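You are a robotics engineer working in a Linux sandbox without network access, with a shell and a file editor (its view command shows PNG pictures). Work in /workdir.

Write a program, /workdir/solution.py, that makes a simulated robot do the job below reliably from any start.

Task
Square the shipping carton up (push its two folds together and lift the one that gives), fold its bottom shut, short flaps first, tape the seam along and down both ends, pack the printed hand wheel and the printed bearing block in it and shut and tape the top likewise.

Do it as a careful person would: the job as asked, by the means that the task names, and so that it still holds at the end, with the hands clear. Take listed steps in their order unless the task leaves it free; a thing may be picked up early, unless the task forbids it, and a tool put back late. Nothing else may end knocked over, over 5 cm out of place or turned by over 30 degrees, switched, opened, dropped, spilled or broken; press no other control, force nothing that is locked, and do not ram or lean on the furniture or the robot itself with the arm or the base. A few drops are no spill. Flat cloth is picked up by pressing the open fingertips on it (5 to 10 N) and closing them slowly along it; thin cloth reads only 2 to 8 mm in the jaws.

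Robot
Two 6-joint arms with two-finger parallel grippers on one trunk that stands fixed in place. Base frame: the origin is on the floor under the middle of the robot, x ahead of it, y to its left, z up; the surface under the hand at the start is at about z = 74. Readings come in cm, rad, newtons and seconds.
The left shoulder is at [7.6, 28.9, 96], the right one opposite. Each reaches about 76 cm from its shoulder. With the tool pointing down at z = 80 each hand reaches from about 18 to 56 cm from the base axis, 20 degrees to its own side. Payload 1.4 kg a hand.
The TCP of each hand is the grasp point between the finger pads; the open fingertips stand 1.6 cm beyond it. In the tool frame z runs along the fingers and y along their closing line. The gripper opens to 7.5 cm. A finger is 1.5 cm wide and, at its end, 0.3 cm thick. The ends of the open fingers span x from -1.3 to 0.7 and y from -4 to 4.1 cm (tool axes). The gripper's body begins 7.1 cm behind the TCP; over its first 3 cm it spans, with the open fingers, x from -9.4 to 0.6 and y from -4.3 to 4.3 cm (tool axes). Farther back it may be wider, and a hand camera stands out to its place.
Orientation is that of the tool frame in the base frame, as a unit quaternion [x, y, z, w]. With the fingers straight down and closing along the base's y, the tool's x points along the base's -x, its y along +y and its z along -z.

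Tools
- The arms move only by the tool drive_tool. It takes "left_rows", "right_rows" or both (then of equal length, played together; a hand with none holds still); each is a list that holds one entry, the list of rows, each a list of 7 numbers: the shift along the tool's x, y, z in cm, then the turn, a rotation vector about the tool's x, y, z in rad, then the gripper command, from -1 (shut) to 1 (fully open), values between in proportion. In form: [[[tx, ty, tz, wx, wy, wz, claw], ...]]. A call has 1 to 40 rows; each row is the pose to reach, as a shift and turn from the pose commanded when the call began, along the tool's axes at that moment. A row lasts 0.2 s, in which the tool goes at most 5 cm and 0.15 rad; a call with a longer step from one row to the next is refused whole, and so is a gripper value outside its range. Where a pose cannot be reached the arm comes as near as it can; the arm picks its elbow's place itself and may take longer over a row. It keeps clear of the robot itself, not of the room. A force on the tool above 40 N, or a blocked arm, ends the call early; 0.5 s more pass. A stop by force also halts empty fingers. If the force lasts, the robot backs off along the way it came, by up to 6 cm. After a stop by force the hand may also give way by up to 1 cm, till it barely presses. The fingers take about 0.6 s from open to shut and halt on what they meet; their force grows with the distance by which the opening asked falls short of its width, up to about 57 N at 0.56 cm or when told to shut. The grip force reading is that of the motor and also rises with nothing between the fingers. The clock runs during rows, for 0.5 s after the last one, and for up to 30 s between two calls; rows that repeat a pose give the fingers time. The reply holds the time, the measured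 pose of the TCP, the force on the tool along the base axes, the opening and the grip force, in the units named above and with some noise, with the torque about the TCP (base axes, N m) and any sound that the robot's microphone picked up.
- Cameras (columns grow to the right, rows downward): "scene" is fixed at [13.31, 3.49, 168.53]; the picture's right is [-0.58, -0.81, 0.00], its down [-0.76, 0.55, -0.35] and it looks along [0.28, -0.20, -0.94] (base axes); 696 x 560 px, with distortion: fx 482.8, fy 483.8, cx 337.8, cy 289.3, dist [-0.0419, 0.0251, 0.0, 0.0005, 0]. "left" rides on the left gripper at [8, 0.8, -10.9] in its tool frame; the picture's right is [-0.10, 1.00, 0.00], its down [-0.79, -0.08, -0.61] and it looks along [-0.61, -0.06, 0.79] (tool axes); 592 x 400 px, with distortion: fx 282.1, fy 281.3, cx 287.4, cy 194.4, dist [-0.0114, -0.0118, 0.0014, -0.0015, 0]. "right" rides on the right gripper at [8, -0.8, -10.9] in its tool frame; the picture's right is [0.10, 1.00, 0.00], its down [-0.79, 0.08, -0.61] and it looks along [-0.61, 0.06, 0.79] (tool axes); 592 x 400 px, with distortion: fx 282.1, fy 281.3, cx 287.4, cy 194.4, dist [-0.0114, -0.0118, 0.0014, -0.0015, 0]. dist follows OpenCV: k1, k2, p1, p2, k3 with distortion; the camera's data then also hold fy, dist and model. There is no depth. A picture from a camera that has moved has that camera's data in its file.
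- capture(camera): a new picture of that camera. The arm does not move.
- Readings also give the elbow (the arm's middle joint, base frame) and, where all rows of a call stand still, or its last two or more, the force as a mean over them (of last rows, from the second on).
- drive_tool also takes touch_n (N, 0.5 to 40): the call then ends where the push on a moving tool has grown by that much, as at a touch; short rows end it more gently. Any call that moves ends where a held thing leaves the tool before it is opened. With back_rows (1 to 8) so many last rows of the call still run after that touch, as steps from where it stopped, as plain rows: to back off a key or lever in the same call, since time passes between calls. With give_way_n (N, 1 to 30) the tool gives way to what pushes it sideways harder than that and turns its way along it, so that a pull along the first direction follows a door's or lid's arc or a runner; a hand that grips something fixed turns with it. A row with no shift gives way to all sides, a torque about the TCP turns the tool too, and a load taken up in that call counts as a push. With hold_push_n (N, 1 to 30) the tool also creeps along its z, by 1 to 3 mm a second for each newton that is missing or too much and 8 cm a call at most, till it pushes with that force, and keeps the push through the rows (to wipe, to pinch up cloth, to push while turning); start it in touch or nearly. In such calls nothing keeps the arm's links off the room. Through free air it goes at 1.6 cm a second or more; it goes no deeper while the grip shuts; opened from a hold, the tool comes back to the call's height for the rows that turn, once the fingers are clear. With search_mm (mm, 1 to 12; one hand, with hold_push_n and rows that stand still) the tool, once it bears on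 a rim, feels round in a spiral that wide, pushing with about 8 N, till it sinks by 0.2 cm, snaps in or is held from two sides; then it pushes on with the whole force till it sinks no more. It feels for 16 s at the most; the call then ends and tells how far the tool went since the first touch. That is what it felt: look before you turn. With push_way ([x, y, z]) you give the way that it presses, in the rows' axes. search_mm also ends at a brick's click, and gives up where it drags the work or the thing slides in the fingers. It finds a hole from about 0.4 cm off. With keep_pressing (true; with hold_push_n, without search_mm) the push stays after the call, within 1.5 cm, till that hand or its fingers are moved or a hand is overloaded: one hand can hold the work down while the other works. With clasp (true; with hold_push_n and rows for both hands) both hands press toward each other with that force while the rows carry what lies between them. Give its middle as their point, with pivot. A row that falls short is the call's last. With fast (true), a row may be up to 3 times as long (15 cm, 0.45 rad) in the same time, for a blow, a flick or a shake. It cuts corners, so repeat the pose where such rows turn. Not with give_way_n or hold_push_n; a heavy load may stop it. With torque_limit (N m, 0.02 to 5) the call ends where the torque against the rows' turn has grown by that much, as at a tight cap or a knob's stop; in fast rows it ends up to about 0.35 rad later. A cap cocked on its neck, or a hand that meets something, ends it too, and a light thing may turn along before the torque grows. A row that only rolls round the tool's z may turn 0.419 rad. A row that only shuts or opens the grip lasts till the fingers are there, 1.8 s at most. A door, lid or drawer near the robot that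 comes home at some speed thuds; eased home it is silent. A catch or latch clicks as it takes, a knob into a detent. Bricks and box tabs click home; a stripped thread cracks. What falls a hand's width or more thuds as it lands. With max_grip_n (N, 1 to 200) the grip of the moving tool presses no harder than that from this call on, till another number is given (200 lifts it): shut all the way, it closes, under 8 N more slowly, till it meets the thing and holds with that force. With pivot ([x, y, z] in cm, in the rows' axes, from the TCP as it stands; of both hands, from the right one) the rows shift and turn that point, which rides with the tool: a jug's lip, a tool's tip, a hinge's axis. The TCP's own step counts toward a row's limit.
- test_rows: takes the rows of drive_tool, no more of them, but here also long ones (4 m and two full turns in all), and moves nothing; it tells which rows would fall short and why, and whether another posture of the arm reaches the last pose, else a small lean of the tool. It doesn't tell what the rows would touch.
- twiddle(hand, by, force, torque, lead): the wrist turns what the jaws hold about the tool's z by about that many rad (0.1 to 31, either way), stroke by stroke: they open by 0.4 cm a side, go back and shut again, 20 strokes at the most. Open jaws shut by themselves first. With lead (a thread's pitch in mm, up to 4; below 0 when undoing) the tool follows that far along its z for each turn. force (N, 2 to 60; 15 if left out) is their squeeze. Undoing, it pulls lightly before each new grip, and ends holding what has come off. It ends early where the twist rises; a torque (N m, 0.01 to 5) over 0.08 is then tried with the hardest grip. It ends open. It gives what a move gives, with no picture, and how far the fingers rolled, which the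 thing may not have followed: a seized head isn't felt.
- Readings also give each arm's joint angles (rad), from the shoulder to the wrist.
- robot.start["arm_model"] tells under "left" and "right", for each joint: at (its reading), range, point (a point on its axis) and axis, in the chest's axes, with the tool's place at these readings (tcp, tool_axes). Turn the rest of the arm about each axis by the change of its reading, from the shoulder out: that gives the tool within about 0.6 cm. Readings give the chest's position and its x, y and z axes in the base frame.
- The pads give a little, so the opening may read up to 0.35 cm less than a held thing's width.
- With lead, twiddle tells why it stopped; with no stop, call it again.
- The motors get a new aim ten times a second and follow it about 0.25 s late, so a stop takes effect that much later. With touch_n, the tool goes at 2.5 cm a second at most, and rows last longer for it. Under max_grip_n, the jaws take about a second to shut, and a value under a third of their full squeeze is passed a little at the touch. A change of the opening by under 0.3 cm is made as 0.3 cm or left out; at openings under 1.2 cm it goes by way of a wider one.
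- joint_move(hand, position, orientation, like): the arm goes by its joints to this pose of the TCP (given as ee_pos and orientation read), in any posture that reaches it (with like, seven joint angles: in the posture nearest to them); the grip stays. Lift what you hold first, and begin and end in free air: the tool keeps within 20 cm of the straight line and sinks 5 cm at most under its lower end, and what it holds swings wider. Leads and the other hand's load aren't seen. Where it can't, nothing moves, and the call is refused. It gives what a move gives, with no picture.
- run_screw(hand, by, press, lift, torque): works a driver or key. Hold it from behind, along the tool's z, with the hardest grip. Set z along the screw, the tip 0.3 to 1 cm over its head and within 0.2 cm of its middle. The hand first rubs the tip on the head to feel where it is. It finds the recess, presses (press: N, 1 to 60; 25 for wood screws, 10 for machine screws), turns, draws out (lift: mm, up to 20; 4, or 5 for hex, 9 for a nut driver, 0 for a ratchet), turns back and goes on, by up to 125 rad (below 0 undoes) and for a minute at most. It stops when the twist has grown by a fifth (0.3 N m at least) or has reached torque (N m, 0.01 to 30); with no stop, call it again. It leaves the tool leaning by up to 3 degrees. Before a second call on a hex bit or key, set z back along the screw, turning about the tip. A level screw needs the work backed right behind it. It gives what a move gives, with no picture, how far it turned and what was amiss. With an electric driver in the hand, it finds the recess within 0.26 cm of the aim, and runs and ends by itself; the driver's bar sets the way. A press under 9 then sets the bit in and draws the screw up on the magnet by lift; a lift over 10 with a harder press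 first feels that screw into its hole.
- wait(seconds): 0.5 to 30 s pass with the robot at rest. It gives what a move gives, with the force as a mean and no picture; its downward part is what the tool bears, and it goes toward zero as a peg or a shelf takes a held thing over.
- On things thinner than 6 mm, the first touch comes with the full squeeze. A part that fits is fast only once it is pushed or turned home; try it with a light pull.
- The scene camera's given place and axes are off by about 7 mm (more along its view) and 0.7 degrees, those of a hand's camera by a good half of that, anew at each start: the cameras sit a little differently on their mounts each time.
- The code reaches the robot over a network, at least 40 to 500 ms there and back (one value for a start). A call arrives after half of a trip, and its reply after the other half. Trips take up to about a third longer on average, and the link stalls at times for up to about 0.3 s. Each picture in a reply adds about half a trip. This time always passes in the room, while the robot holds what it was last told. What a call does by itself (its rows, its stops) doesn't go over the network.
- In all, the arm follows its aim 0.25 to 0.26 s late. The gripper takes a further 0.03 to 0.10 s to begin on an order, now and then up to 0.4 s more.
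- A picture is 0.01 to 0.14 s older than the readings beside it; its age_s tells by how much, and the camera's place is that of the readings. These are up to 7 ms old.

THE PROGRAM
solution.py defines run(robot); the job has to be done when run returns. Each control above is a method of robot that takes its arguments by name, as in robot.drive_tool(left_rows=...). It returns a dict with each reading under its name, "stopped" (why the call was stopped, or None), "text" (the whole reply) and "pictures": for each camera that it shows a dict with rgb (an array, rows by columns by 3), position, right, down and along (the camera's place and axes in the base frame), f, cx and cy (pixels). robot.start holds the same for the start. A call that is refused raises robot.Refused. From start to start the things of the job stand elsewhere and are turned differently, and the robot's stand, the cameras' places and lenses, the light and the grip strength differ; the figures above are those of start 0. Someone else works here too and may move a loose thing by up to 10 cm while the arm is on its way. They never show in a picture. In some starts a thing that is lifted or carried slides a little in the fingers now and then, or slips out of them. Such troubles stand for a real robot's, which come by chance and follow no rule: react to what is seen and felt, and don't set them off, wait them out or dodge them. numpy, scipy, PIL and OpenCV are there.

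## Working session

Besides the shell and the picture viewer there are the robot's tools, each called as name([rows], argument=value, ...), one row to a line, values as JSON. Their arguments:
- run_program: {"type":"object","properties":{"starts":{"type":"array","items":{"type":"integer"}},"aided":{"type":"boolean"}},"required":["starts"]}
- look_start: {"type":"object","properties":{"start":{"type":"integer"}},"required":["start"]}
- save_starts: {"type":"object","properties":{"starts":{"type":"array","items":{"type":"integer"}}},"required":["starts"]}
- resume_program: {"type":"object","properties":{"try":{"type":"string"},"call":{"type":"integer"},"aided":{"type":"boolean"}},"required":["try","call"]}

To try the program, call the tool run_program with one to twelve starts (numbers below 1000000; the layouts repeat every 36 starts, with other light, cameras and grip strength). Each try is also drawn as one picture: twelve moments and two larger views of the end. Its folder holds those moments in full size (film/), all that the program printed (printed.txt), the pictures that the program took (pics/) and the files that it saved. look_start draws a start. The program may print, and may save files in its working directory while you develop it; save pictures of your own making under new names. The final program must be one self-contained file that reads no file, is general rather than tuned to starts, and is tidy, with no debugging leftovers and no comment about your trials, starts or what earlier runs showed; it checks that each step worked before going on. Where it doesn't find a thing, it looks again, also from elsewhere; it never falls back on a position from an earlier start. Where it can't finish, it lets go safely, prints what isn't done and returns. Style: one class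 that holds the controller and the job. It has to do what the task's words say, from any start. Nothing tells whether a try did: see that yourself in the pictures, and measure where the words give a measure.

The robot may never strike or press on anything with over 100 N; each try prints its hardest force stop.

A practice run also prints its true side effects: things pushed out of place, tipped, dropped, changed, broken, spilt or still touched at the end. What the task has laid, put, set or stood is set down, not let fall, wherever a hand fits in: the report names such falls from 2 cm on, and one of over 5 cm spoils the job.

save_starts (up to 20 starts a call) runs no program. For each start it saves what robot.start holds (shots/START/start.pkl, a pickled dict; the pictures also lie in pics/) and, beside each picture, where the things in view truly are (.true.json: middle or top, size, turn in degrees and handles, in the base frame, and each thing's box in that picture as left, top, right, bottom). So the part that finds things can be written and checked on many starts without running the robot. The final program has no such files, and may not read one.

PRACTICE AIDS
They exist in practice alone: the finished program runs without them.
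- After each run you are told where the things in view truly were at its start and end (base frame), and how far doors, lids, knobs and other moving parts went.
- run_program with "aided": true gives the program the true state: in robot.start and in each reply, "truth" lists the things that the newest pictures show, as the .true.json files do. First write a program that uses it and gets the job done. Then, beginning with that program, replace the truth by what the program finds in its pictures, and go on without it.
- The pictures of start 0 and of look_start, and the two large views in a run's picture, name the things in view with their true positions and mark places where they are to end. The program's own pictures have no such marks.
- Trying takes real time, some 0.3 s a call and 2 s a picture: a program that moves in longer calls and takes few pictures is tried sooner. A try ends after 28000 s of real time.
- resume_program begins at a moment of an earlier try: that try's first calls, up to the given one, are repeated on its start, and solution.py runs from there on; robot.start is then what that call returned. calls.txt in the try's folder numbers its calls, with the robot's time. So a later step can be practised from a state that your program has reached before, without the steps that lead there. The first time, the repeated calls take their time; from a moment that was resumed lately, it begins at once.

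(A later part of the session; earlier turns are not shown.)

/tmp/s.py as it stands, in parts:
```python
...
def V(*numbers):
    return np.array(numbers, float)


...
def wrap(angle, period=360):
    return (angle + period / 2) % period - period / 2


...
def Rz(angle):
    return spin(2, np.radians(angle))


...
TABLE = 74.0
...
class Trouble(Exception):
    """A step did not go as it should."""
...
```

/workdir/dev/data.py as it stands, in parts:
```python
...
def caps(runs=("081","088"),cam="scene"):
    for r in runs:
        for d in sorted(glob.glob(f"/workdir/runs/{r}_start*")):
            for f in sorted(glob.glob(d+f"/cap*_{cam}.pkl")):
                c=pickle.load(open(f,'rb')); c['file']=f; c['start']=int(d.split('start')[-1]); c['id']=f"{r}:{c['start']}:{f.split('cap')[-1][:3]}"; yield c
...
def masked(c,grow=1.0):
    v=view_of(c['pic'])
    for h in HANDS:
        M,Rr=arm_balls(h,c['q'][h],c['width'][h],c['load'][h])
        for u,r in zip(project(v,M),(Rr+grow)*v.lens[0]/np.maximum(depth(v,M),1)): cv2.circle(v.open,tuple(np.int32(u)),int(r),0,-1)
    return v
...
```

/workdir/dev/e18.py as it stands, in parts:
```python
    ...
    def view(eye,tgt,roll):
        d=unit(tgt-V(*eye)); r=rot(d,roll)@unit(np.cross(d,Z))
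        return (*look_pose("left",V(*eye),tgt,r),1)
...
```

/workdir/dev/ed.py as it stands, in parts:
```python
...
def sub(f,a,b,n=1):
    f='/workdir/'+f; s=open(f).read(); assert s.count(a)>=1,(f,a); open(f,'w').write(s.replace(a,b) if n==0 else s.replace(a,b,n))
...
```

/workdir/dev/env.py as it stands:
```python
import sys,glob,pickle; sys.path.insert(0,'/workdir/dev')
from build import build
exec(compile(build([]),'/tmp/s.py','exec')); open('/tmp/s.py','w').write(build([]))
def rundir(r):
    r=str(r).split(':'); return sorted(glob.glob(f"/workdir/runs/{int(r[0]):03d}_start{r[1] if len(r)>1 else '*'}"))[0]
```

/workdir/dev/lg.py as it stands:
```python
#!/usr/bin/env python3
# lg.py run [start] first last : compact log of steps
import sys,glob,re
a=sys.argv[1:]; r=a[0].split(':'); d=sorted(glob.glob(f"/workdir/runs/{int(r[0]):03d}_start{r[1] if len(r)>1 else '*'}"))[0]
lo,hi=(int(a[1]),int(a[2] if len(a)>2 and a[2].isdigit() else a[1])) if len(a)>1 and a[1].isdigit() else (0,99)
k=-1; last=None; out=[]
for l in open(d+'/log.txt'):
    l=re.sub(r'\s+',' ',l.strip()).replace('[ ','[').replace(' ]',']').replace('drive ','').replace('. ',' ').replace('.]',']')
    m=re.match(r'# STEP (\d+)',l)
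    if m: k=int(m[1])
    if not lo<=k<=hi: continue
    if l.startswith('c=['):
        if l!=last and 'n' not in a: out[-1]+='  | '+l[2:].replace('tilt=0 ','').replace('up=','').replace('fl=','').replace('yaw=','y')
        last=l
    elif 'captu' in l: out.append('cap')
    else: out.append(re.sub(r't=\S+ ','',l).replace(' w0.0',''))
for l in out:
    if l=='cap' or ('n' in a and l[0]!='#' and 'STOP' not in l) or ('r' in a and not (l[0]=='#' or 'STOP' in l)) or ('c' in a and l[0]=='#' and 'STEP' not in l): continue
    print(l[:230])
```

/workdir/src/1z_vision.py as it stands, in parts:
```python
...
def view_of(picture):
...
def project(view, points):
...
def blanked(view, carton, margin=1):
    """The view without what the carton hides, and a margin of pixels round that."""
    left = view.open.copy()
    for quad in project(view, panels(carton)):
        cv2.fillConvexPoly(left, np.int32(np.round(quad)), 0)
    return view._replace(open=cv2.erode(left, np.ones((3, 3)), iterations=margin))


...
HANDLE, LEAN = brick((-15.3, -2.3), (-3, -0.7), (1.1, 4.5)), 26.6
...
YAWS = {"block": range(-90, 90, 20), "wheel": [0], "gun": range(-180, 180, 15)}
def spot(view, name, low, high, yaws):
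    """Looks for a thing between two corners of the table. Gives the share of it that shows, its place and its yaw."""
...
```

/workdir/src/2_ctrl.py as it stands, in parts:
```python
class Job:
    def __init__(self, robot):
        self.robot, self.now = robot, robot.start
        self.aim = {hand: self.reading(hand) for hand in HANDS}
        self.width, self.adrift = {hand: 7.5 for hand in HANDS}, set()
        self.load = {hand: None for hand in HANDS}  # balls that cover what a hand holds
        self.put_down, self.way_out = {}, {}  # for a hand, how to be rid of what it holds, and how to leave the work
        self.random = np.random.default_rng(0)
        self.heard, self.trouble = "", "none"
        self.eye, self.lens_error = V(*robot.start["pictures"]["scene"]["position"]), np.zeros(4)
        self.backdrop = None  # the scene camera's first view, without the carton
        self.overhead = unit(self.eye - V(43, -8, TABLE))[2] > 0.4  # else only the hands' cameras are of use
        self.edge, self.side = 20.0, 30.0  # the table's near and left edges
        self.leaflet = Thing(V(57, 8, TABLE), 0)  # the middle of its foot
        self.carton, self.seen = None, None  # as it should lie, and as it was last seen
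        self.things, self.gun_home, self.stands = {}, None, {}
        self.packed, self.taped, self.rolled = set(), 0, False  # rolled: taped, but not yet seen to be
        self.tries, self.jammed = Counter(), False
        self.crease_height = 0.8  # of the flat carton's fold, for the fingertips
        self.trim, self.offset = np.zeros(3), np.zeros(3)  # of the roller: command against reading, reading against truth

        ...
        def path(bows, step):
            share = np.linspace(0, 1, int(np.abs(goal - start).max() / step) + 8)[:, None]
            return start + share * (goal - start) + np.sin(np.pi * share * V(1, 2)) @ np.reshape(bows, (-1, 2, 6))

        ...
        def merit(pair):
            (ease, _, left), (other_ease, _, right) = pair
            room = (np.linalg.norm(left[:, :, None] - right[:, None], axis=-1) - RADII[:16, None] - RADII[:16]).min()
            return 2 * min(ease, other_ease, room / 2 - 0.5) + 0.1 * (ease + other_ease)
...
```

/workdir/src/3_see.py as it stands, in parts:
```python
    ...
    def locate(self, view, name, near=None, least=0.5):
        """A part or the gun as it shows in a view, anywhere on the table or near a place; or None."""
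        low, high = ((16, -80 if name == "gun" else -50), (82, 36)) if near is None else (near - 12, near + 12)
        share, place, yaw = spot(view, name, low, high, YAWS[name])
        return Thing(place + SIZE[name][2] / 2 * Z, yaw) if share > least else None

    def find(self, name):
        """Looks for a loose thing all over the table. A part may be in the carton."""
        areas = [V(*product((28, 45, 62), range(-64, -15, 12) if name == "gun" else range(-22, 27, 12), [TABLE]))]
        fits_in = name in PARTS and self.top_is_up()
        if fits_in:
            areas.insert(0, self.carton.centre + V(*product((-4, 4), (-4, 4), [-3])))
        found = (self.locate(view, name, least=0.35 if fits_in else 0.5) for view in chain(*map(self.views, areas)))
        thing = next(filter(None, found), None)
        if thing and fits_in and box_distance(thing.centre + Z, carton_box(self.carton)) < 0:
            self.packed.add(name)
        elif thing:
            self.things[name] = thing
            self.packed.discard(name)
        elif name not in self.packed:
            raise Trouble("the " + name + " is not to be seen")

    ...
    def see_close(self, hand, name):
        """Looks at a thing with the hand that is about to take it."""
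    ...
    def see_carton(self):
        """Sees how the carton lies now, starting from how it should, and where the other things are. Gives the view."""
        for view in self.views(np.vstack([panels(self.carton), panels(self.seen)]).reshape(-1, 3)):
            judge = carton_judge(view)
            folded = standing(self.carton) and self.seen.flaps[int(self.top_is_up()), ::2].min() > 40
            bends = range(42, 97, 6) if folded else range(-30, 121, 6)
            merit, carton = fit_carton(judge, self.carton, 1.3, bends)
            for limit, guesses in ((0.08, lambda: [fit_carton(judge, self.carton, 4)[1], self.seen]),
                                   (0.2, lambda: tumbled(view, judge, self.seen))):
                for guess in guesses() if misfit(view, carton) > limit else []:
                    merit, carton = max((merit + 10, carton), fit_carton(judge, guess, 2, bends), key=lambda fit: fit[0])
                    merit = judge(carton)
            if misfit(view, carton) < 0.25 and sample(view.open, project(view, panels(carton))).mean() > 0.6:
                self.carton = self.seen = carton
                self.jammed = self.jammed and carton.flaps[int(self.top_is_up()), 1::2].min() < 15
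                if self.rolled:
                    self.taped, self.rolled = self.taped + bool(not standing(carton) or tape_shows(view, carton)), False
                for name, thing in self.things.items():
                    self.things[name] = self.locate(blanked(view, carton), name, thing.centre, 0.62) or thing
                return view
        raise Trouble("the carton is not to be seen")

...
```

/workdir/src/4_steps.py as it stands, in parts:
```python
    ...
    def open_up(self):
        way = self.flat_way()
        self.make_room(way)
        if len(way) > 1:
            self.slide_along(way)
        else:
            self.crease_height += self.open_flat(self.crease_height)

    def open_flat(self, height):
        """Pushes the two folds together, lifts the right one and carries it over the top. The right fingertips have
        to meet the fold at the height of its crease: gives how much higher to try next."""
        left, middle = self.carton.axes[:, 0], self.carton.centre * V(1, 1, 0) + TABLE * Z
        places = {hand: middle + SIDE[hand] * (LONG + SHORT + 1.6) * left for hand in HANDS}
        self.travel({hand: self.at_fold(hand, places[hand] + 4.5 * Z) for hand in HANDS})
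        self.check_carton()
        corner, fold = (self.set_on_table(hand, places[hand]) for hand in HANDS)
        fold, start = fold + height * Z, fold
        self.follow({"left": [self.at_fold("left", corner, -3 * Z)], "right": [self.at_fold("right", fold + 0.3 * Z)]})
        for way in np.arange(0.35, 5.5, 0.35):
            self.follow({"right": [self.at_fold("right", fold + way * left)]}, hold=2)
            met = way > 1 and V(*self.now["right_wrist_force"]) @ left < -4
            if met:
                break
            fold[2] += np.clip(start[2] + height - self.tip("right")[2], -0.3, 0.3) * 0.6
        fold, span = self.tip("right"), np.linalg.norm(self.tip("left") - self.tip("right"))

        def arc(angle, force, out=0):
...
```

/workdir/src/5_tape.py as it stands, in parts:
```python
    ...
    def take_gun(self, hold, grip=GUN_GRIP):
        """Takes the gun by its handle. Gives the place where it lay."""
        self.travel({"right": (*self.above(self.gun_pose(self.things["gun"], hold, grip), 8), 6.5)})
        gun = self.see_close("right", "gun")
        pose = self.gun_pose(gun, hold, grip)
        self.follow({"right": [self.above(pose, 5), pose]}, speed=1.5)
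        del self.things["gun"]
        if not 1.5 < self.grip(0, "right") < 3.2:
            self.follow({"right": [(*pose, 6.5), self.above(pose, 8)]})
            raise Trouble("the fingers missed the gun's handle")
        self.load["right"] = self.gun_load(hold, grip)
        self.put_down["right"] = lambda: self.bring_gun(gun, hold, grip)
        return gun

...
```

View /tmp/a.png

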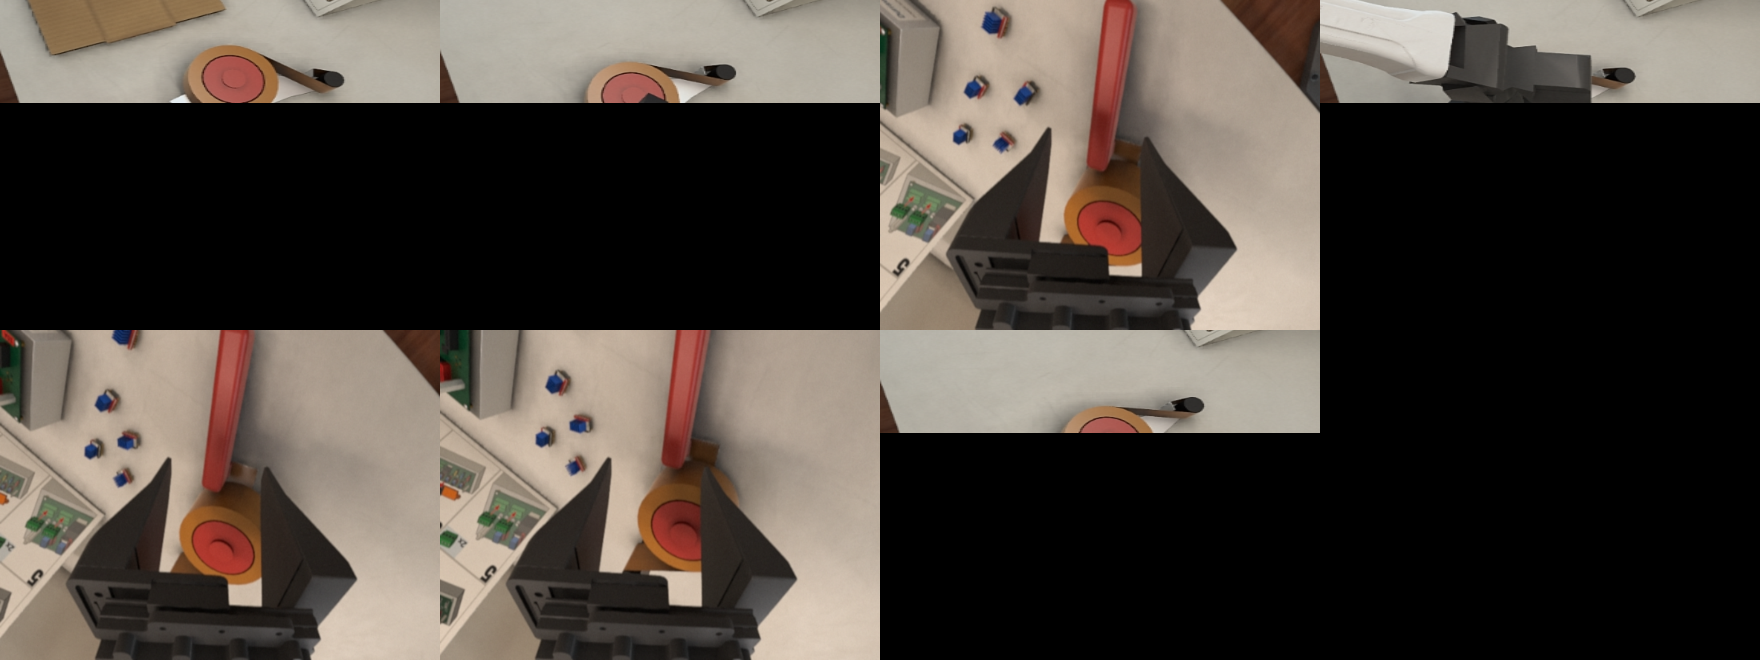

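```bash
cd /workdir && sed -n 165,268p src/1_geo.py; python - <<'EOF'
import pickle,glob,json
for f in sorted(glob.glob('/workdir/runs/104_start118/state*.pkl'))[1:14:3]:
    s=pickle.load(open(f,'rb')); print(f[-12:],s['gun_home'],s['things'].get('gun'))
S=pickle.load(open('/workdir/shots/118/start.pkl','rb'))
for f in glob.glob('/workdir/shots/118/pics/*.true.json'):
    t=json.load(open(f)); t=t['things'] if isinstance(t,dict) else t
    print(f[-22:],[(x['name'],x.get('centre'),x.get('yaw')) for x in t if 'gun' in x['name'] or 'driver' in x['name']])
EOF
python dev/lg.py 104:118 0 13 n | grep -i "gun\|STEP" | cut -c1-150
```

```text
        return pose

    def miss(q):
        p, R = forward(hand, q)
        return np.r_[p - pose[0], 15 * Rot.from_matrix(R @ pose[1].T).as_rotvec()]
    fit = least_squares(miss, np.clip(q, LOW + 0.006, HIGH - 0.006), bounds=(LOW + 0.005, HIGH - 0.005), max_nfev=15)
    if np.linalg.norm(fit.fun) > 3.5:
        raise Trouble("a pose is out of reach")
    return forward(hand, fit.x)


def pushing(hand, pose, *loads):
    """The command under which the soft arm rests at this pose and exerts the loads: (point in tool axes, force)."""
    q = inverse(hand, pose)[0]
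    p, R = forward(hand, q + 1e-5 * np.vstack([np.zeros(6), np.eye(6)]))
    for point, force in loads:
        moved = p + R @ point
        q = q + (moved[1:] - moved[0]) @ force * 1e3 / STIFFNESS
    return forward(hand, q)


def touching(hand, place, R, force=(0, 0, 0), tip=TIP):
    """The command that puts the fingertips at a place, pushing with a force."""
    pose = (place - R @ tip, R)
    return pushing(hand, pose, (tip, force)) if np.any(force) and inverse(hand, pose)[1] > -0.1 else pose


def arm_balls(hand, q, width, load=None):
    """Middles and radii of the balls that cover an arm and its load (balls in tool axes)."""
    mirror = V(1, -SIDE[hand], 1)
    finger = BALLS[4][:, :3] + V(0, width / 2, 0)
    tool = [BALLS[3][:, :3] * mirror, finger, finger * V(1, -1, 1)] + ([] if load is None else [load[:, :3]])
    local = [balls[:, :3] * mirror for balls in BALLS[:3]] + [np.vstack(tool)]
    middles = [p[..., None, :] + points @ np.swapaxes(R, -1, -2) for (p, R), points in zip(links(hand, q), local)]
    return np.concatenate(middles, -2), RADII if load is None else np.r_[RADII, load[:, 3]]


# The carton. Its axes run along the long walls, across them and from bottom to top. Shear is the angle between
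# the walls; flaps are the angles (90 is shut) at the bottom and at the top, each long, short, long and short.
Carton = namedtuple("Carton", "centre axes shear flaps")
LONG, SHORT, WALL, FLAP, BOARD = 10.68, 7.68, 4.8, 7.6, 0.35
CREASE = (19, 26)  # N cm that bend a short flap and a long one
LYING = np.column_stack([Y, Z, X])
BOTTOM_UP = np.column_stack([X, -Y, -Z])


def panels(carton):
    """Corners of the four walls and the eight flaps."""
    across = V(-cos(carton.shear), sin(carton.shear), 0)
    posts = [LONG * a * X + SHORT * b * across for a, b in ((-1, -1), (1, -1), (1, 1), (-1, 1))]
    a, b = np.array(posts), np.roll(posts, -1, 0)
    along, half = np.array([X, across, -X, -across]), (WALL - V(0, 0.4, 0, 0.4))[:, None] * Z
    quads = [[a - half, b - half, b + half, a + half]]
    for end, angles in zip((-1, 1), carton.flaps[..., None]):
        c, d = a + 0.3 * along + end * half, b - 0.3 * along + end * half
        out = FLAP * (cos(angles) * end * Z + sin(angles) * along[:, [1, 0, 2]] * V(-1, 1, 0))
        quads.append([c, d, d + out, c + out])
    return carton.centre + np.swapaxes(quads, 1, 2).reshape(12, 4, 3) @ carton.axes.T


def resting(place, axes, shear, flaps):
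    """A carton that rests on the table. The flaps may be given in pairs: bottom short and long, top short and long."""
    flaps = np.array(flaps, float).reshape(2, -1)
    carton = Carton(V(place[0], place[1], 0), axes, shear, flaps if flaps.size == 8 else flaps[:, [1, 0, 1, 0]])
    return carton._replace(centre=carton.centre + Z * (TABLE + BOARD / 2 - panels(carton)[..., 2].min()))


def standing(carton):
    return abs(carton.axes[2, 2]) > 0.5


def carton_box(carton):
    local = (panels(carton).reshape(-1, 3) - carton.centre) @ carton.axes
    low, high = local.min(0) - BOARD / 2, local.max(0) + BOARD / 2
    return carton.centre + carton.axes @ (low + high) / 2, carton.axes, (high - low) / 2


# Loose things lie at a middle and a yaw. The gun's axes run to its nose, to the left of that and up as it lies.
Thing = namedtuple("Thing", "centre yaw")
PARTS = ("block", "wheel")
SIZE = {"block": V(7.2, 2.8, 3.4), "wheel": V(5.1, 5.1, 3.0), "gun": V(30.7, 12.5, 5.8)}
GUN_BALLS = np.array([(3.6, 0.75, 0, 6), (-13, -1.85, 0, 3), (-9, -1.85, 0, 3), (-4.5, -1.85, 0, 3),
                      (10.3, -2.5, 0, 3), (13.6, -4, 1.4, 2.2), (13.6, -4, -1.4, 2.2)])
GUN_GRIP = V(-6.5, -1.85, -0.5)
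GUN_HOLD = Ry(-10) @ DOWN @ Rz(180)  # the tool's axes in the gun's while taping
GUN_WEIGHT, GUN_MIDDLE = 4.3, V(1.5, 0, 0)
ROLLER, ROLLER_RADIUS = V(14.15, -5.05, 0), 1.2
REACH = LONG + 2.2  # from the carton's middle to the roller on an end wall
# The roller's outermost places (along, beside and over the seam) and the gun's pitch there.
FAR_WAY = ((7.5, -14, -3, 86), (15, 0, -3, 88), (13, 0, -5.2, 88), (13.5, 0, 3, 86), (7.6, 0, 1.2, 82))
NEAR_WAY = ((-7.7, 0, 1.2, 48), (-14.5, 0, -1, 36), (-13, 0, -5.2, 36))
ASIDE = (0, 0.9, -0.9, 1.8, -1.8, 2.9, -2.9, 4, -4)  # where to try beside the seam if the tape doesn't take


def thing_balls(name, thing):
    balls = {"gun": GUN_BALLS, "wheel": np.array([(0, 0, -0.5, 2.8)]),
             "block": np.array([(-2, 0, -0.5, 2.1), (0, 0, 0, 2), (2, 0, -0.5, 2.1)])}[name]
    return np.column_stack([thing.centre + balls[:, :3] @ Rz(thing.yaw).T, balls[:, 3]])


class Trouble(Exception):
    """A step did not go as it should."""


state011.pkl ('T', (array([ 60.71970075, -56.05667529,  76.9       ]), np.float64(93.53218664432521))) ('T', (array([ 60.71970075, -56.05667529,  76.9       ]), np.float64(93.53218664432521)))
state069.pkl ('T', (array([ 60.71970075, -56.05667529,  76.9       ]), np.float64(93.53218664432521))) ('T', (array([ 57.58984953, -55.43324395,  76.9       ]), np.float64(42.151164224995725)))
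state098.pkl ('T', (array([ 60.71970075, -56.05667529,  76.9       ]), np.float64(93.53218664432521))) ('T', (array([ 56.51045201, -54.2204048 ,  76.9       ]), np.float64(16.19563600166662)))
state130.pkl ('T', (array([ 60.71970075, -56.05667529,  76.9       ]), np.float64(93.53218664432521))) ('T', (array([ 50.85915683, -58.00666233,  76.9       ]), 25))
state251.pkl ('T', (array([ 60.71970075, -56.05667529,  76.9       ]), np.float64(93.53218664432521))) ('T', (array([ 50.85915683, -58.00666233,  76.9       ]), 25))
cs/000_scene.true.json []
cs/000_right.true.json []
ics/000_left.true.json []
# STEP 0 find the things call 0
# STEP 1 open the flat carton call 11
# STEP 2 open the flat carton call 26
# STEP 3 stand the carton up call 58
# SEEN c=[44.4 -14.9 86.6] up=-t yaw=86 tilsh=58 fl=1 2 0 4|0 0 0 0 mis0.04 ERR [-0 -0.7] 0 sh-1 block[0.1 -1.2] gun[1 -1.3] wheel[-0.1 -1.1]
# STEP 4 square the carton call 69
# STEP 5 fold the short bottom flaps call 82
# STEP 6 turn the carton for its long bottom flaps call 89
# STEP 7 fold the long bottom flaps call 98
# SEEN c=[46.4 -10.3 86.6] up=-t yaw=150 tilsh=89 fl=55 99 54 91|0 0 0 0 mis0.02 ERR [0.1 -0.8] 1 sh2 block[0.1 -1.2] gun[4.3 -1.9] wheel[-0.1 -1.1]
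# STEP 8 lay the gun ready call 117
# T8 lay the gun ready @117: a pose is out of reach swivel_gun>take_gun
# STEP 9 lay the gun ready call 121
# CLOSE gun [57.4 -54.6 76.9] 14 [0.8 -0.5 0]
# SEEN c=[46.4 -10.3 86.6] up=-t yaw=150 tilsh=89 fl=56 99 54 91|0 0 0 0 mis0.02 ERR [0.1 -0.8] 1 sh2 wheel[-0.1 -1.1] gun[1 -1]
# STEP 10 tape the bottom call 130
# CLOSE gun [50.4 -58.8 76.9] 26 [0.5 -1.8 0]
# SEEN c=[46.6 -10.5 86.6] up=-t yaw=152 tilsh=89 fl=85 99 90 91|0 0 0 0 mis0.10 ERR [0.2 -0.8] 1 sh2 wheel[-0.1 -1.1] gun[0.7 -1.5]
# STEP 11 turn the carton over call 232
# SEEN c=[53.2 -11.5 85.5] up=+a yaw=-180 tilsh=85 fl=90 90 90 90|0 0 0 0 mis0.06 ERR [-0.1 -1.3] 3 sh-2 block[0.1 -1.2] wheel[-0.1 -1.1] gun[0.7 -1.5
# STEP 12 stand the carton on its bottom call 240
# SEEN c=[44.8 -10.3 79] up=+t yaw=4 tilsh=89 fl=90 90 90 90|1 2 2 5 mis0.01 ERR [-0 -0.7] 0 sh1 block[0.1 -1.2] wheel[-0.1 -1.1] gun[0.7 -1.5]
# STEP 13 pack the block call 251
```

```bash
cd /workdir && sed -n '/^def fingertip_shift/,$p' src/1z_vision.py
```

```text
def fingertip_shift(view, pose):
    """By how many pixels the shut fingertips lie off their place in a view, over cardboard, and how well they match."""
    p, R = pose
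    scale, steps = view.lens[0] / depth(view, p), np.arange(-7, 7.01, 0.1)
    tip = project(view, p + R @ TIP)
    patch = sample(-card_colour(view), tip + scale * np.dstack(np.meshgrid(steps, steps)))
    shape = np.full((45, 45), -1, np.float32)
    cv2.fillConvexPoly(shape, cv2.convexHull(np.int32(16 * (22 + (project(view, p + FINGER_END @ R.T) - tip) / scale * 10))), 1, shift=4)
    shape *= np.hypot(*np.mgrid[-22:23, -22:23]) < 22.5
    match = cv2.matchTemplate(ramp(patch, -1, 0.3) * 2 - 1, shape, cv2.TM_CCOEFF_NORMED)
    _, quality, _, best = cv2.minMaxLoc(match)
    return scale * steps[22 + np.array(best)], quality


def hued(view, share):
    """From -1 to 1, for a colour that each pixel has to this share. Dark pixels say little."""
    return np.float32((share - (1 - share) * (0.2 + 0.8 * ramp(view.bright, -1.6, -0.8))) * view.open)


def green(view):
    return hued(view, ramp(-view.red, 0.15, 0.35) * ramp(view.yellow, -0.1, 0.1))


def yellow(view):
    return hued(view, ramp(view.yellow - 1.5 * np.abs(view.red), 0.2, 0.45))


def red(view):
    return hued(view, ramp(view.red - np.abs(view.yellow), 0.2, 0.45))


def red_or_orange(view):
    return hued(view, ramp(2 * view.red + np.maximum(view.yellow, 0), 0.7, 1.0) * ramp(view.red, 0.2, 0.3))


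def printed(view):
    """Small patches that are warmer in colour than what lies round them."""
    window = np.ones((int(view.lens[0] / 6),) * 2, np.uint8)
    return hued(view, ramp(cv2.morphologyEx(blurred(view.red + view.yellow, 2), cv2.MORPH_TOPHAT, window), 0.07, 0.15))


def brick(xs, ys, zs):
    return V(*product(xs, ys, zs))


def drum(x, y, radius, zs):
    return V(*[V(x, y, z) + radius * heading(angle) for angle in range(0, 360, 24) for z in zs])


# How things look: colours, each with the convex bodies that have it, from the table under the thing's middle.
HANDLE, LEAN = brick((-15.3, -2.3), (-3, -0.7), (1.1, 4.5)), 26.6
LOOKS = {
    "block": [(green, [brick((-3.6, 3.6), (-1.4, 1.4), (0, 0.8)), drum(0, 1.7, 1.7, (-1.4, 1.4))[:, [0, 2, 1]]])],
    "wheel": [(yellow, [drum(0, 0, 2.5, (0, 1.8)), drum(0, 0, 0.9, (1.8, 3))])],
    "gun": [(red, [HANDLE, drum(3.6, 0.75, 3.7, (5.5,))]), (red_or_orange, [HANDLE, drum(3.6, 0.75, 5.4, (0.5, 5.4))])],
    "flat carton": [(card_colour, [brick((x, x + 12.4), (y, y + 12.2), (0.6,)) for x in (-12.4, 0) for y in (-18.3, -6.1, 6.1)])],
    "leaflet": [(printed, [brick((0,), (y - 4.2, y + 4.2), zs) @ Ry(LEAN).T
                           for y in (-15.4, -5.1, 5.1, 15.4) for zs in ((3.5, 10.5), (16, 24))])]}

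YAWS = {"block": range(-90, 90, 20), "wheel": [0], "gun": range(-180, 180, 15)}


def spot(view, name, low, high, yaws):
    """Looks for a thing between two corners of the table. Gives the share of it that shows, its place and its yaw."""
    looks = [(colour(view), bodies) for colour, bodies in LOOKS[name]]
    size = np.ptp(np.vstack(looks[0][1]), axis=0).max()
    step = 0.6 + size / 30
    places = V(*product(np.arange(low[0], high[0], step), np.arange(low[1], high[1], step), [TABLE]))
    probes = [np.vstack([body.mean(0) + share * (body[::len(body) // 9 + 1] - body.mean(0)) for body in bodies for share in (0.3, 0.75)])
              for _, bodies in looks]
    scores = [sum(sample(evidence, project(view, places[:, None] + points @ Rz(yaw).T)).mean(1)
                  for (evidence, _), points in zip(looks, probes)) for yaw in yaws]
    turn, place = np.unravel_index(np.argmax(scores), np.shape(scores))

    def merit(x, looks=looks):
        return sum(cover(evidence, [project(view, V(x[0], x[1], TABLE) + body @ Rz(x[2]).T) for body in bodies])
                   for evidence, bodies in looks)
    best, x = climb(merit, V(*places[place, :2], yaws[turn]), (step, step, np.ptp(yaws[:2]) / 2), 12, 24)
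    whole = sum(cv2.contourArea(cv2.convexHull(np.float32(project(view, V(x[0], x[1], TABLE) + body @ Rz(x[2]).T))))
                for _, bodies in looks for body in bodies)
    framed = merit(x, [(np.ones_like(view.open), bodies) for _, bodies in looks])
    return best / max(framed, 0.4 * whole, 30), V(x[0], x[1], TABLE), x[2]


def table_edges(view):
    """The near edge's x and the left edge's y, where the grey top gives way to the floor."""
    warm = view.red + view.yellow
    top = ramp(np.abs(warm), 0.25, 0.15) * ramp(view.bright, -1.1, -0.7)
    floor = np.maximum(ramp(view.red - 0.5 * view.yellow, 0.1, 0.18) * ramp(view.yellow, 0.05, 0.15), ramp(view.bright, -0.9, -1.3))
    xs, ys = np.arange(12, 60, 0.25), np.arange(-70, 45, 0.25)
    pixels = project(view, V(*product(xs, ys, [TABLE])).reshape(len(xs), -1, 3))
    top, floor = (sample(np.float32(image * view.open), pixels) for image in (top, floor))
    near = (floor[:-6] * top[6:]).sum(1) + (floor[:-6] * top[3:-3]).sum(1)
    edge = xs[np.argmax(near * (xs[:-6] < 42)) + 2]
    left = ((floor[:, 6:] * top[:, :-6]).T + (floor[:, 6:] * top[:, 3:-3]).T) @ (xs > edge)
    return edge, ys[np.argmax(left * (ys[:-6] > 0)) + 4]
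```

```bash
cd /workdir && python dev/lg.py 104:114 0 99 n | cut -c1-190 | sed -n '/tape the bottom/,$p' | head -24; python dev/lg.py 104:114 0 99 | grep -A14 "^\[159\]" | cut -c1-200;  python - <<'EOF'
exec(open('/workdir/dev/data.py').read())
cs=[c for c in caps(("104",),'*') if c['start']==114]
for c in cs:
    if int(c['id'][-3:])>125: print(c['id'],c['file'][-10:],{n:(t['centre'],t.get('yaw')) for n,t in c['truth'].items() if 'gun' in n}, c['things'].get('gun'))
c=[c for c in cs if int(c['id'][-3:])>162 and 'scene' in c['file']][0]
cv2.imwrite('/tmp/a.png',c['pic']['rgb'][...,::-1])
EOF
```

```text
# STEP 9 tape the bottom call 143
# CLOSE gun [46.3 -54.2 76.9] 24 [0.6 1 0]
# ROLL [7.5 -6 3.2] 86 [0 0 0] read [7.7 -5.7 3.4] true~ [6.9 -5.3 5] off [0 0 0]
# ROLL [7.5 -6 1.2] 86 [-0 -0 -3.5] read [6.7 -6.9 0.3] true~ [5.9 -6.3 1.9] off [0 0 0]
# ROLL [7.5 -6 -0.3] 86 [-0 -0 -3.5] read [8.1 -5.6 -0.1] true~ [7.3 -5.3 1.4] off [0 0 0]
# FEEL [0 0 -1.3]
[162] r6 [60.3 -12.1 109.3] F[0.9 0.1 0.3] heard: thud STOP stopped in row 6 (right hand): the held thing left the tool; the commanded pose is now the measured one
# T9 tape the bottom @162: stopped in row 6 (right hand): the held thing left the tool; the commanded tape>feel_for_carton>roll>roll
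# LOOSE
# SEEN c=[42.7 -6.3 86.6] up=-t yaw=159 tilsh=91 fl=53 87 54 92|0 0 0 0 mis0.03 ERR [-0.4 0.4] 0 sh1
# STEP 10 lay the gun ready call 172
# T10 lay the gun ready @172: a pose is out of reach swivel_gun>take_gun
# LOOSE
# SEEN c=[42.7 -6.3 86.6] up=-t yaw=159 tilsh=91 fl=53 87 55 92|0 0 0 0 mis0.03 ERR [-0.4 0.5] 0 sh0
# STEP 11 lay the gun ready call 174
# T11 lay the gun ready @174: a pose is out of reach swivel_gun>take_gun
# LOOSE
# SEEN c=[42.7 -6.3 86.6] up=-t yaw=159 tilsh=91 fl=54 87 53 92|0 0 0 0 mis0.03 ERR [-0.4 0.4] 0 sh1
# STEP 12 lay the gun ready call 176
# T12 lay the gun ready @176: a pose is out of reach swivel_gun>take_gun
# LOOSE
# SEEN c=[42.7 -6.3 86.6] up=-t yaw=159 tilsh=92 fl=54 87 54 92|0 0 0 0 mis0.03 ERR [-0.4 0.4] 0 sh1
# STEP 13 lay the gun ready call 178
# T13 lay the gun ready @178: a pose is out of reach swivel_gun>take_gun
[159] r6 [49.8 -15.3 112.9] F[2.6 0.1 -3.8] w2.17
# ROLL [7.5 -6 1.2] 86 [-0 -0 -3.5] read [6.7 -6.9 0.3] true~ [5.9 -6.3 1.9] off [0 0 0]
[160] r4 [50.7 -14.8 112.3] F[-1.3 -0.3 0.9] w2.17
# ROLL [7.5 -6 -0.3] 86 [-0 -0 -3.5] read [8.1 -5.6 -0.1] true~ [7.3 -5.3 1.4] off [0 0 0]
# FEEL [0 0 -1.3]
[161] r7 [59.6 -12 114.3] F[-8.1 -0.1 -8.3] w2.17
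[162] r6 [60.3 -12.1 109.3] F[0.9 0.1 0.3] heard: thud STOP stopped in row 6 (right hand): the held thing left the tool; the commanded pose is now the measured one  | [43.5 -6.8 86.4] -t y159 sh=89 79
# T9 tape the bottom @162: stopped in row 6 (right hand): the held thing left the tool; the commanded tape>feel_for_carton>roll>roll
# LOOSE
[163] wait t=510.9  | [43.5 -6.8 86.4] -t y159 sh=89 80 93 79 91|-0 0 2 -
[164] l4 [39.1 -4 98.1] F[-1.2 1.2 -2.7] w4.9  | [43.1 -6.7 86.4] -t y159 sh=91 53 93 53 91|-0 0 1 -
[165] l8 [45.5 20 97.1] F[-0.7 -0.2 -1.2] w4.9
# SEEN c=[42.7 -6.3 86.6] up=-t yaw=159 tilsh=91 fl=53 87 54 92|0 0 0 0 mis0.03 ERR [-0.4 0.4] 0 sh1
[167] r19 [35.7 -59.8 97.8] F[2.6 -1.7 -0.3]  | [43.1 -6.7 86.4] -t y159 sh=91 53 93 53 91|- 0 1 -
[169] l10 [29.1 49.1 99.4] F[-1.6 -1.3 -0.7] w4.9  | [43.1 -6.7 86.3] -t y159 sh=91 - - - -|- - - -
104:114:134 _scene.pkl {} (array([ 53.1, -55.5,  76.9]), np.float64(18.01001258329514))
104:114:136 _right.pkl {'red tape gun': ([53.5, -56.3, 76.9], 16.0)} None
104:114:143 _scene.pkl {'red tape gun': ([45.7, -55.2, 76.9], 25.0)} (array([ 45.4, -54.9,  76.9]), 25)
104:114:146 _right.pkl {'red tape gun': ([45.7, -55.2, 76.9], 25.0)} None
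104:114:151 _scene.pkl {'red tape gun': ([45.8, -54.8, 84.1], 24.0)} None
104:114:166 _scene.pkl {'red tape gun': ([70.4, -19.8, 76.7], -98.0)} None
104:114:168 _scene.pkl {} None
104:114:172 _right.pkl {} None
104:114:174 _scene.pkl {} (array([ 21.1, -64. ,  76.9]), np.float64(103.21154408046658))
104:114:176 _scene.pkl {} (array([ 21.1, -64. ,  76.9]), np.float64(103.21154408046658))
104:114:178 _scene.pkl {} (array([ 21.1, -64. ,  76.9]), np.float64(103.21154408046658))
104:114:180 _scene.pkl {} (array([ 21.1, -64. ,  76.9]), np.float64(103.21154408046658))
104:114:182 _scene.pkl {} (array([ 21.1, -64. ,  76.9]), np.float64(103.21154408046658))
104:114:184 _scene.pkl {} (array([ 21.1, -64. ,  76.9]), np.float64(103.21154408046658))
104:114:186 _scene.pkl {} (array([ 21.1, -64. ,  76.9]), np.float64(103.21154408046658))
104:114:188 _scene.pkl {} (array([ 21.1, -64. ,  76.9]), np.float64(103.21154408046658))
104:114:190 _scene.pkl {} (array([ 21.1, -64. ,  76.9]), np.float64(103.21154408046658))
```

View /tmp/a.png

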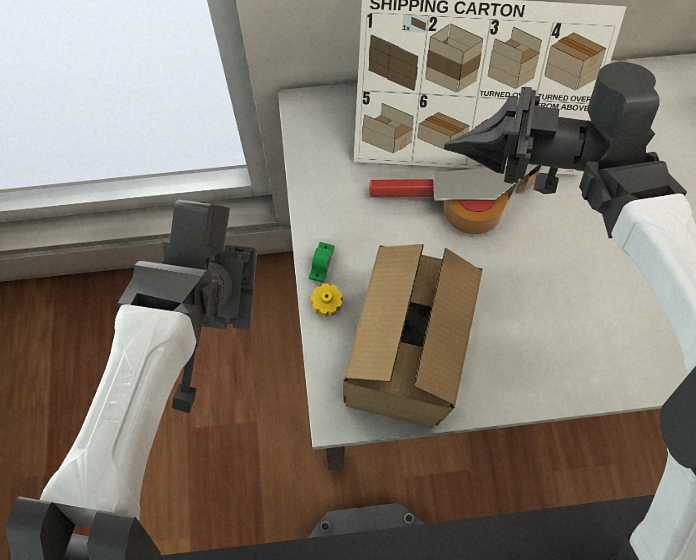

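```bash
cd /workdir && grep -H "# T.*\(held thing left\|slipped\)" runs/*/log.txt | sed 's/runs.//; s/.log.txt: *#//; s/stopped in row//; s/the held thing left the tool; the commanded//' | cut -c1-170; grep -c "" /dev/null; python dev/lg.py 88:27 0 99 | grep -B12 -A1 "held thing left" | cut -c1-170 | head -30; ls runs/104_start114 | grep -v "pkl"
```

```text
104_start114 T9 tape the bottom @162:  6 (right hand):   tape>feel_for_carton>roll>roll
0
[161] r10 [47.3 -18.1 117.7] F[0.7 0 -3.5] w2.18
[162] r4 [47.2 -18.1 115.9] F[2.7 0.2 -2.5] w2.18
# ROLL [7.5 -7 3.2] 86 [0 0 0] read [7.7 -6.7 3.2] true~ [8.2 -6.7 3.3] off [0 0 0]
[163] r5 [47 -18.4 113.5] F[3.5 -0.7 1.5] w2.18  | [41 -8.4 86.4] -t y156 sh=89 92 90 - 86|-0 2 - -0
# ROLL [7.5 -7 1.2] 86 [-0 -0 -3.5] read [7.2 -7.1 1] true~ [7.6 -7 1.1] off [0 0 0]
# FEEL [0 0 -0.2]
[164] r6 [44.5 -24.5 115.4] F[-3.8 4.8 -7.4] w2.18
[165] r9 [44.4 -24.5 109.6] F[0.5 -0.6 -3.7] w2.18
# ROLL [7.5 -13.8 -3] 86 [0 0 0] read [7.8 -13.8 -3] true~ [8.1 -13.3 -2.7] off [0 0 -0.2]
[166] r5 [45.1 -21.9 109.8] F[2 -4.6 -2.1] w2.18  | [41 -8.4 86.4] -t y156 sh=89 92 90 - 86|-0 2 - 0
# ROLL [7.5 -11.3 -3] 86 [0 2.5 0] read [7.6 -10.8 -2.9] true~ [8 -10.9 -3] off [0 0 -0.2]
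# FEEL [0 0.5 -0.2]
[167] r6 [51.5 -26.4 110] F[-1.3 1.1 -0.1] heard: thud STOP stopped in row 6 (right hand): the held thing left the tool; the commanded pose is now the measured one  | [41
cap  | [41.6 -9.1 86.4] -t y156 sh=89 92 85 94 81|-0 2 - -0
calls.txt
film
film.png
log.txt
pics
printed.txt
solution.py
```

```bash
cd /workdir && grep -l "held thing left" runs/*/log.txt runs/*/calls.txt 2>/dev/null | head -30; grep -H "held thing left" runs/*/log.txt | cut -c1-110; grep -n -i "slip\|slid" runs/104_start114/calls.txt runs/104_start114/printed.txt | head; grep -H "thud" runs/{088,090,100,104}*/log.txt | cut -c1-120 | head -30; grep -n "" runs/104_start114/calls.txt | sed -n '148,164p' | cut -c1-160
```

```text
runs/050_start27/log.txt
runs/081_start27/log.txt
runs/088_start27/log.txt
runs/088_start7/log.txt
runs/104_start114/log.txt
runs/050_start27/log.txt:[75] drive t=158.3 l2 [38.6 -2.4 94.1] F[ 2.4 -0.5  0.7] w1.51 r2 [ 38.3 -17.5  93.9]
runs/081_start27/log.txt:[327] drive t=835.0 l22 [42.7  5.  91.9] F[-0.3  1.1  1. ] w2.83 r22 [39.7 -7.3 91. ]
runs/088_start27/log.txt:[167] drive t=483.0 r6 [ 51.5 -26.4 110. ] F[-1.3  1.1 -0.1] w0.0 heard: thud STOP st
runs/088_start7/log.txt:[44] drive t=93.6 l4 [30.  13.  82.5] F[ 1.1 -0.3  0.4] w3.4  STOP stopped in row 4 (l
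runs/104_start114/log.txt:[162] drive t=509.2 r6 [ 60.3 -12.1 109.3] F[0.9 0.1 0.3] w0.0 heard: thud STOP stop
runs/104_start114/log.txt:  # T9 tape the bottom @162: stopped in row 6 (right hand): the held thing left the 
runs/088_start27/log.txt:[167] drive t=483.0 r6 [ 51.5 -26.4 110. ] F[-1.3  1.1 -0.1] w0.0 heard: thud STOP stopped in r
runs/104_start114/log.txt:[162] drive t=509.2 r6 [ 60.3 -12.1 109.3] F[0.9 0.1 0.3] w0.0 heard: thud STOP stopped in row
148:148 470.1 s drive_tool
149:149 472.2 s drive_tool
150:150 477.3 s drive_tool
151:151 477.6 s capture
152:152 481.2 s drive_tool
153:153 483.5 s drive_tool
154:154 484.9 s drive_tool
155:155 486.8 s drive_tool
156:156 496.2 s drive_tool
157:157 499.2 s drive_tool
158:158 500.8 s drive_tool
159:159 502.7 s drive_tool
160:160 504.3 s drive_tool
161:161 506.5 s drive_tool
162:162 509.2 s drive_tool
163:163 510.9 s wait
164:164 512.5 s drive_tool
```

```bash
cd /workdir && cp -r src /tmp/src_104 && cat dev/ed.py && cat dev/build.py && sed -n '120,140p' dev/devx.py && sed -n '/^def cover/,/^def climb/p;/^def view_of/,/^def project/p' src/1z_vision.py
```

```text
import re
def sub(f,a,b,n=1):
    f='/workdir/'+f; s=open(f).read(); assert s.count(a)>=1,(f,a); open(f,'w').write(s.replace(a,b) if n==0 else s.replace(a,b,n))
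def meth(f,name,new):
    """replace a method (with its decorator) by new text"""
    f='/workdir/'+f; s=open(f).read()
    m=re.search(r"^(    @\w+\n)?    def "+name+r"\(.*?(?=^    def |^    @|^    # ----|^class |^def |\Z)",s,re.S|re.M); assert m,(f,name)
    open(f,'w').write(s[:m.start()]+(new.strip('\n')+"\n\n" if new.strip() else "")+s[m.end():])
#!/usr/bin/env python3
# build.py [stop=name_part] [steps=n] [run=NN start=S call=N] [chunk=n] [exp=xN] [final=1]
import sys,glob,pickle,base64; sys.path.insert(0,'/workdir/dev')
def build(args):
    cfg={k:(int(v) if v.isdigit() else v) for k,v in (a.split('=') for a in args)}
    if 'run' in cfg:
        run=glob.glob(f"/workdir/runs/{cfg['run']:03d}_start{cfg.get('start','*')}")[0]
        cfg['state']=base64.b64encode(open(f"{run}/state{cfg['call']:03d}.pkl",'rb').read()).decode()
        print("resume",run.split('/')[-1],"call",cfg['call'])
    src="".join(open(f).read() for f in sorted(glob.glob('/workdir/src/[1-5]*.py'))).rstrip()+"\n"
    if 'final' not in cfg: src+=f"CFG={cfg!r}\n"+open('/workdir/dev/devx.py').read()
    if 'exp' in cfg: src+="\n"+open(f"/workdir/dev/{cfg['exp']}.py").read()
    compile(src,'solution.py','exec'); return src
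if __name__=="__main__": src=build(sys.argv[1:]); open('/workdir/solution.py','w').write(src)
                try: a()
                except (Trouble,s.robot.Refused) as e:
                    tb=traceback.extract_tb(e.__traceback__); m=f"T{s.k} {s.tag[:22]} @{s.robot.n}: {str(e)[:75]} "+">".join(t.name for t in tb[1:-1] if t.name not in("play","follow","<lambda>"))
                    print(m); s.note(m); raise
            return f
        return super().attempt(*map(wrapped,actions))
def run(robot):
    job=globals()[CFG.get("cls","Dev")](robot)
    if job.loose:
        for h in HANDS:
            if job.load[h] is not None: job.put_down[h]=lambda: None
        any(job.attempt(job.let_loose,job.see_carton,job.find_missing) for _ in range(3))
    job.run()
def view_of(picture):
    r, g, b = np.moveaxis(np.log(blurred(picture["rgb"], 0.7) + 4), -1, 0)
    tints, glare = np.array([r - g, g - b, g]), picture["rgb"].max(-1) > 250
    grey = (np.abs(tints[0]) + np.abs(tints[1]) < 0.4) & (g >= np.median(g[~glare])) & ~glare
    tints -= np.median(tints[:, grey if grey.any() else ~glare], axis=1)[:, None, None]
    return View(V(*picture["position"]), np.column_stack([picture[axis] for axis in ("right", "down", "along")]),
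                V(picture["f"], picture.get("fy", picture["f"]), picture["cx"], picture["cy"]),
                picture.get("dist", np.zeros(5)), *tints, np.ones_like(g), np.ones_like(g))


def against(view, backdrop):
    change = np.abs(np.subtract(view[4:7], backdrop[4:7])).T @ V(2, 2, 1)
    return view._replace(new=np.float32(1 - ramp(blurred(change.T, 0.8), 0.22, 0.1) * backdrop.open))


def depth(view, points):
    return (points - view.eye) @ view.axes[:, 2]


def project(view, points):
def cover(evidence, outlines):
    """The sum of the evidence within the convex hulls of these sets of pixels."""
    low = np.maximum(np.min([outline.min(0) for outline in outlines], 0), 0).astype(int)
    high = np.maximum(np.max([outline.max(0) for outline in outlines], 0) + 2, 0).astype(int)
    part = evidence[low[1]:high[1], low[0]:high[0]]
    if not part.size:
        return 0.0
    mask = np.zeros((3 * part.shape[0], 3 * part.shape[1]), np.uint8)
    for outline in outlines:
        cv2.fillConvexPoly(mask, cv2.convexHull(np.int32(16 * (3 * (outline - low) + 1))), 255, shift=4)
    return float((cv2.resize(mask, part.shape[::-1], interpolation=cv2.INTER_AREA) * part).sum()) / 255


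def climb(merit, start, spread, rounds=16, crowd=36):
```

```bash
cd /workdir && python - <<'EOF'
import sys; sys.path.insert(0,'dev')
from ed import *
sub('src/4_steps.py',"np.arange(0.35, 5.5, 0.35)","np.arange(0.35, 7.5, 0.35)")
sub('src/4_steps.py',"            self.crease_height += self.open_flat(self.crease_height)","            self.crease_height = 0.3 + (self.crease_height + self.open_flat(self.crease_height) - 0.3) % 1.1")
sub('src/3_see.py',"""            self.things[name] = thing
            raise Trouble("the " + name + " was moved")""","""            self.things[name], self.seen_close = thing, name
            raise Trouble("the " + name + " was moved")""")
sub('src/3_see.py',"""                for name, thing in self.things.items():
                    self.things[name] = self.locate(blanked(view, carton), name, thing.centre, 0.62) or thing
""","""                for name in set(self.things) - {self.seen_close}:
                    thing = self.things[name]
                    self.things[name] = self.locate(blanked(view, carton), name, thing.centre, 0.62) or thing
                self.seen_close = None
""")
sub('src/2_ctrl.py',"""        self.things, self.gun_home, self.stands = {}, None, {}
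""","""        self.things, self.stands = {}, {}
        self.seen_close = None  # a thing that a hand's camera has just placed better than the scene camera can
        self.gun_home, self.gun_taken = None, False
""")
sub('src/5_tape.py',"""        gun = self.see_close("right", "gun")
""","""        gun = self.see_close("right", "gun")
        self.gun_home, self.gun_taken = self.gun_home if self.gun_taken else gun, True
""")
sub('src/1z_vision.py',"""    whole = sum(cv2.contourArea(cv2.convexHull(np.float32(project(view, V(x[0], x[1], TABLE) + body @ Rz(x[2]).T))))
                for _, bodies in looks for body in bodies)
    framed = merit(x, [(np.ones_like(view.open), bodies) for _, bodies in looks])
    return best / max(framed, 0.4 * whole, 30), V(x[0], x[1], TABLE), x[2]
""","""
    def area(body):
        return cv2.contourArea(cv2.convexHull(np.float32(project(view, V(x[0], x[1], TABLE) + body @ Rz(x[2]).T))))
    framed = merit(x, [(np.ones_like(view.open), bodies) for _, bodies in looks])
    share = best / max(framed, 0.4 * sum(area(body) for _, bodies in looks for body in bodies), 30)
    if name == "gun":  # only its handle tells how it is turned
        share = min(share, 1.6 * merit(x, [(looks[0][0], [HANDLE])]) / max(area(HANDLE), 30))
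    return share, V(x[0], x[1], TABLE), x[2]
""")
EOF
cat > dev/e28.py <<'EOF'
exec(open('/workdir/dev/data.py').read())
from collections import defaultdict
rows=defaultdict(list)
for c in caps(("104","100"),'*'):
    cam=c['file'].split('_')[-1][:-4]
    t=c['truth'].get('red tape gun')
    if cam=='right' and 'gun' not in c['things'] and t and c['k']>0 and ('gun' in c['tag'] or 'tape' in c['tag']) and c['load']['right'] is None:
        v=view_of(c['pic']); T=V(*t['centre']); r=spot(v,'gun',T-12,T+12,YAWS['gun'])
        rows['close'].append((c['id'],round(r[0],2),round(float(np.linalg.norm((r[1]-T)[:2])),1),round(wrap(r[2]-t['yaw']))))
    if cam=='scene' and c['k']<=0 and int(c['id'][-3:])>8:
        v=masked(c); v=v._replace(lens=v.lens+c['lens']); r=spot(v,'gun',(16,-80),(82,36),YAWS['gun'])
        rows['scene'].append((c['id'],round(r[0],2),)+((round(float(np.linalg.norm((r[1]-V(*t['centre']))[:2])),1),round(wrap(r[2]-t['yaw']))) if t else (r[1][:2].round().tolist(),round(r[2]))))
print('close',sorted(rows['close'],key=lambda r:r[1])[:8],len(rows['close']))
print('scene',*{r[0][:7]:r for r in rows['scene']}.values())
EOF
python dev/e28.py
```

```text
close [('104:114:146', np.float64(0.14), 1.5, 0), ('104:122:317', np.float64(0.17), 0.4, 1), ('104:122:124', np.float64(0.2), 0.5, 1), ('104:123:149', np.float64(0.23), 1.7, 2), ('104:121:151', np.float64(0.25), 0.3, 0), ('100:179:144', np.float64(0.25), 0.1, 1), ('104:121:350', np.float64(0.26), 0.4, -1), ('104:123:421', np.float64(0.26), 1.7, 2)] 68
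scene ('104:112:010', np.float64(0.84), 0.2, 0) ('104:113:011', np.float64(0.81), 0.8, 1) ('104:114:011', 0.12, 0.9, 2) ('104:115:019', np.float64(0.65), 3.0, 0) ('104:116:011', np.float64(0.78), 0.7, 1) ('104:117:011', np.float64(0.81), 0.2, -1) ('104:118:011', 0.0, [61.0, -56.0], 93) ('104:119:011', np.float64(0.82), 0.5, -1) ('104:120:012', np.float64(0.83), 1.0, 2) ('104:121:011', np.float64(0.74), 0.6, 1) ('104:122:011', np.float64(0.7), 0.6, 0) ('104:123:011', np.float64(0.81), 0.6, 1) ('100:101:010', np.float64(0.75), 0.9, 1) ('100:107:010', np.float64(0.86), 0.6, 0) ('100:108:010', 0.53, [46.0, -57.0], 2) ('100:110:010', np.float64(0.81), 0.2, 0) ('100:125:010', np.float64(0.81), [49.0, -61.0], 14) ('100:146:011', 0.74, [44.0, -35.0], 7) ('100:179:010', np.float64(0.72), [60.0, -55.0], 4) ('100:195:011', 0.0, [50.0, -49.0], 9) ('100:197:010', 0.54, [48.0, -60.0], 13)
```

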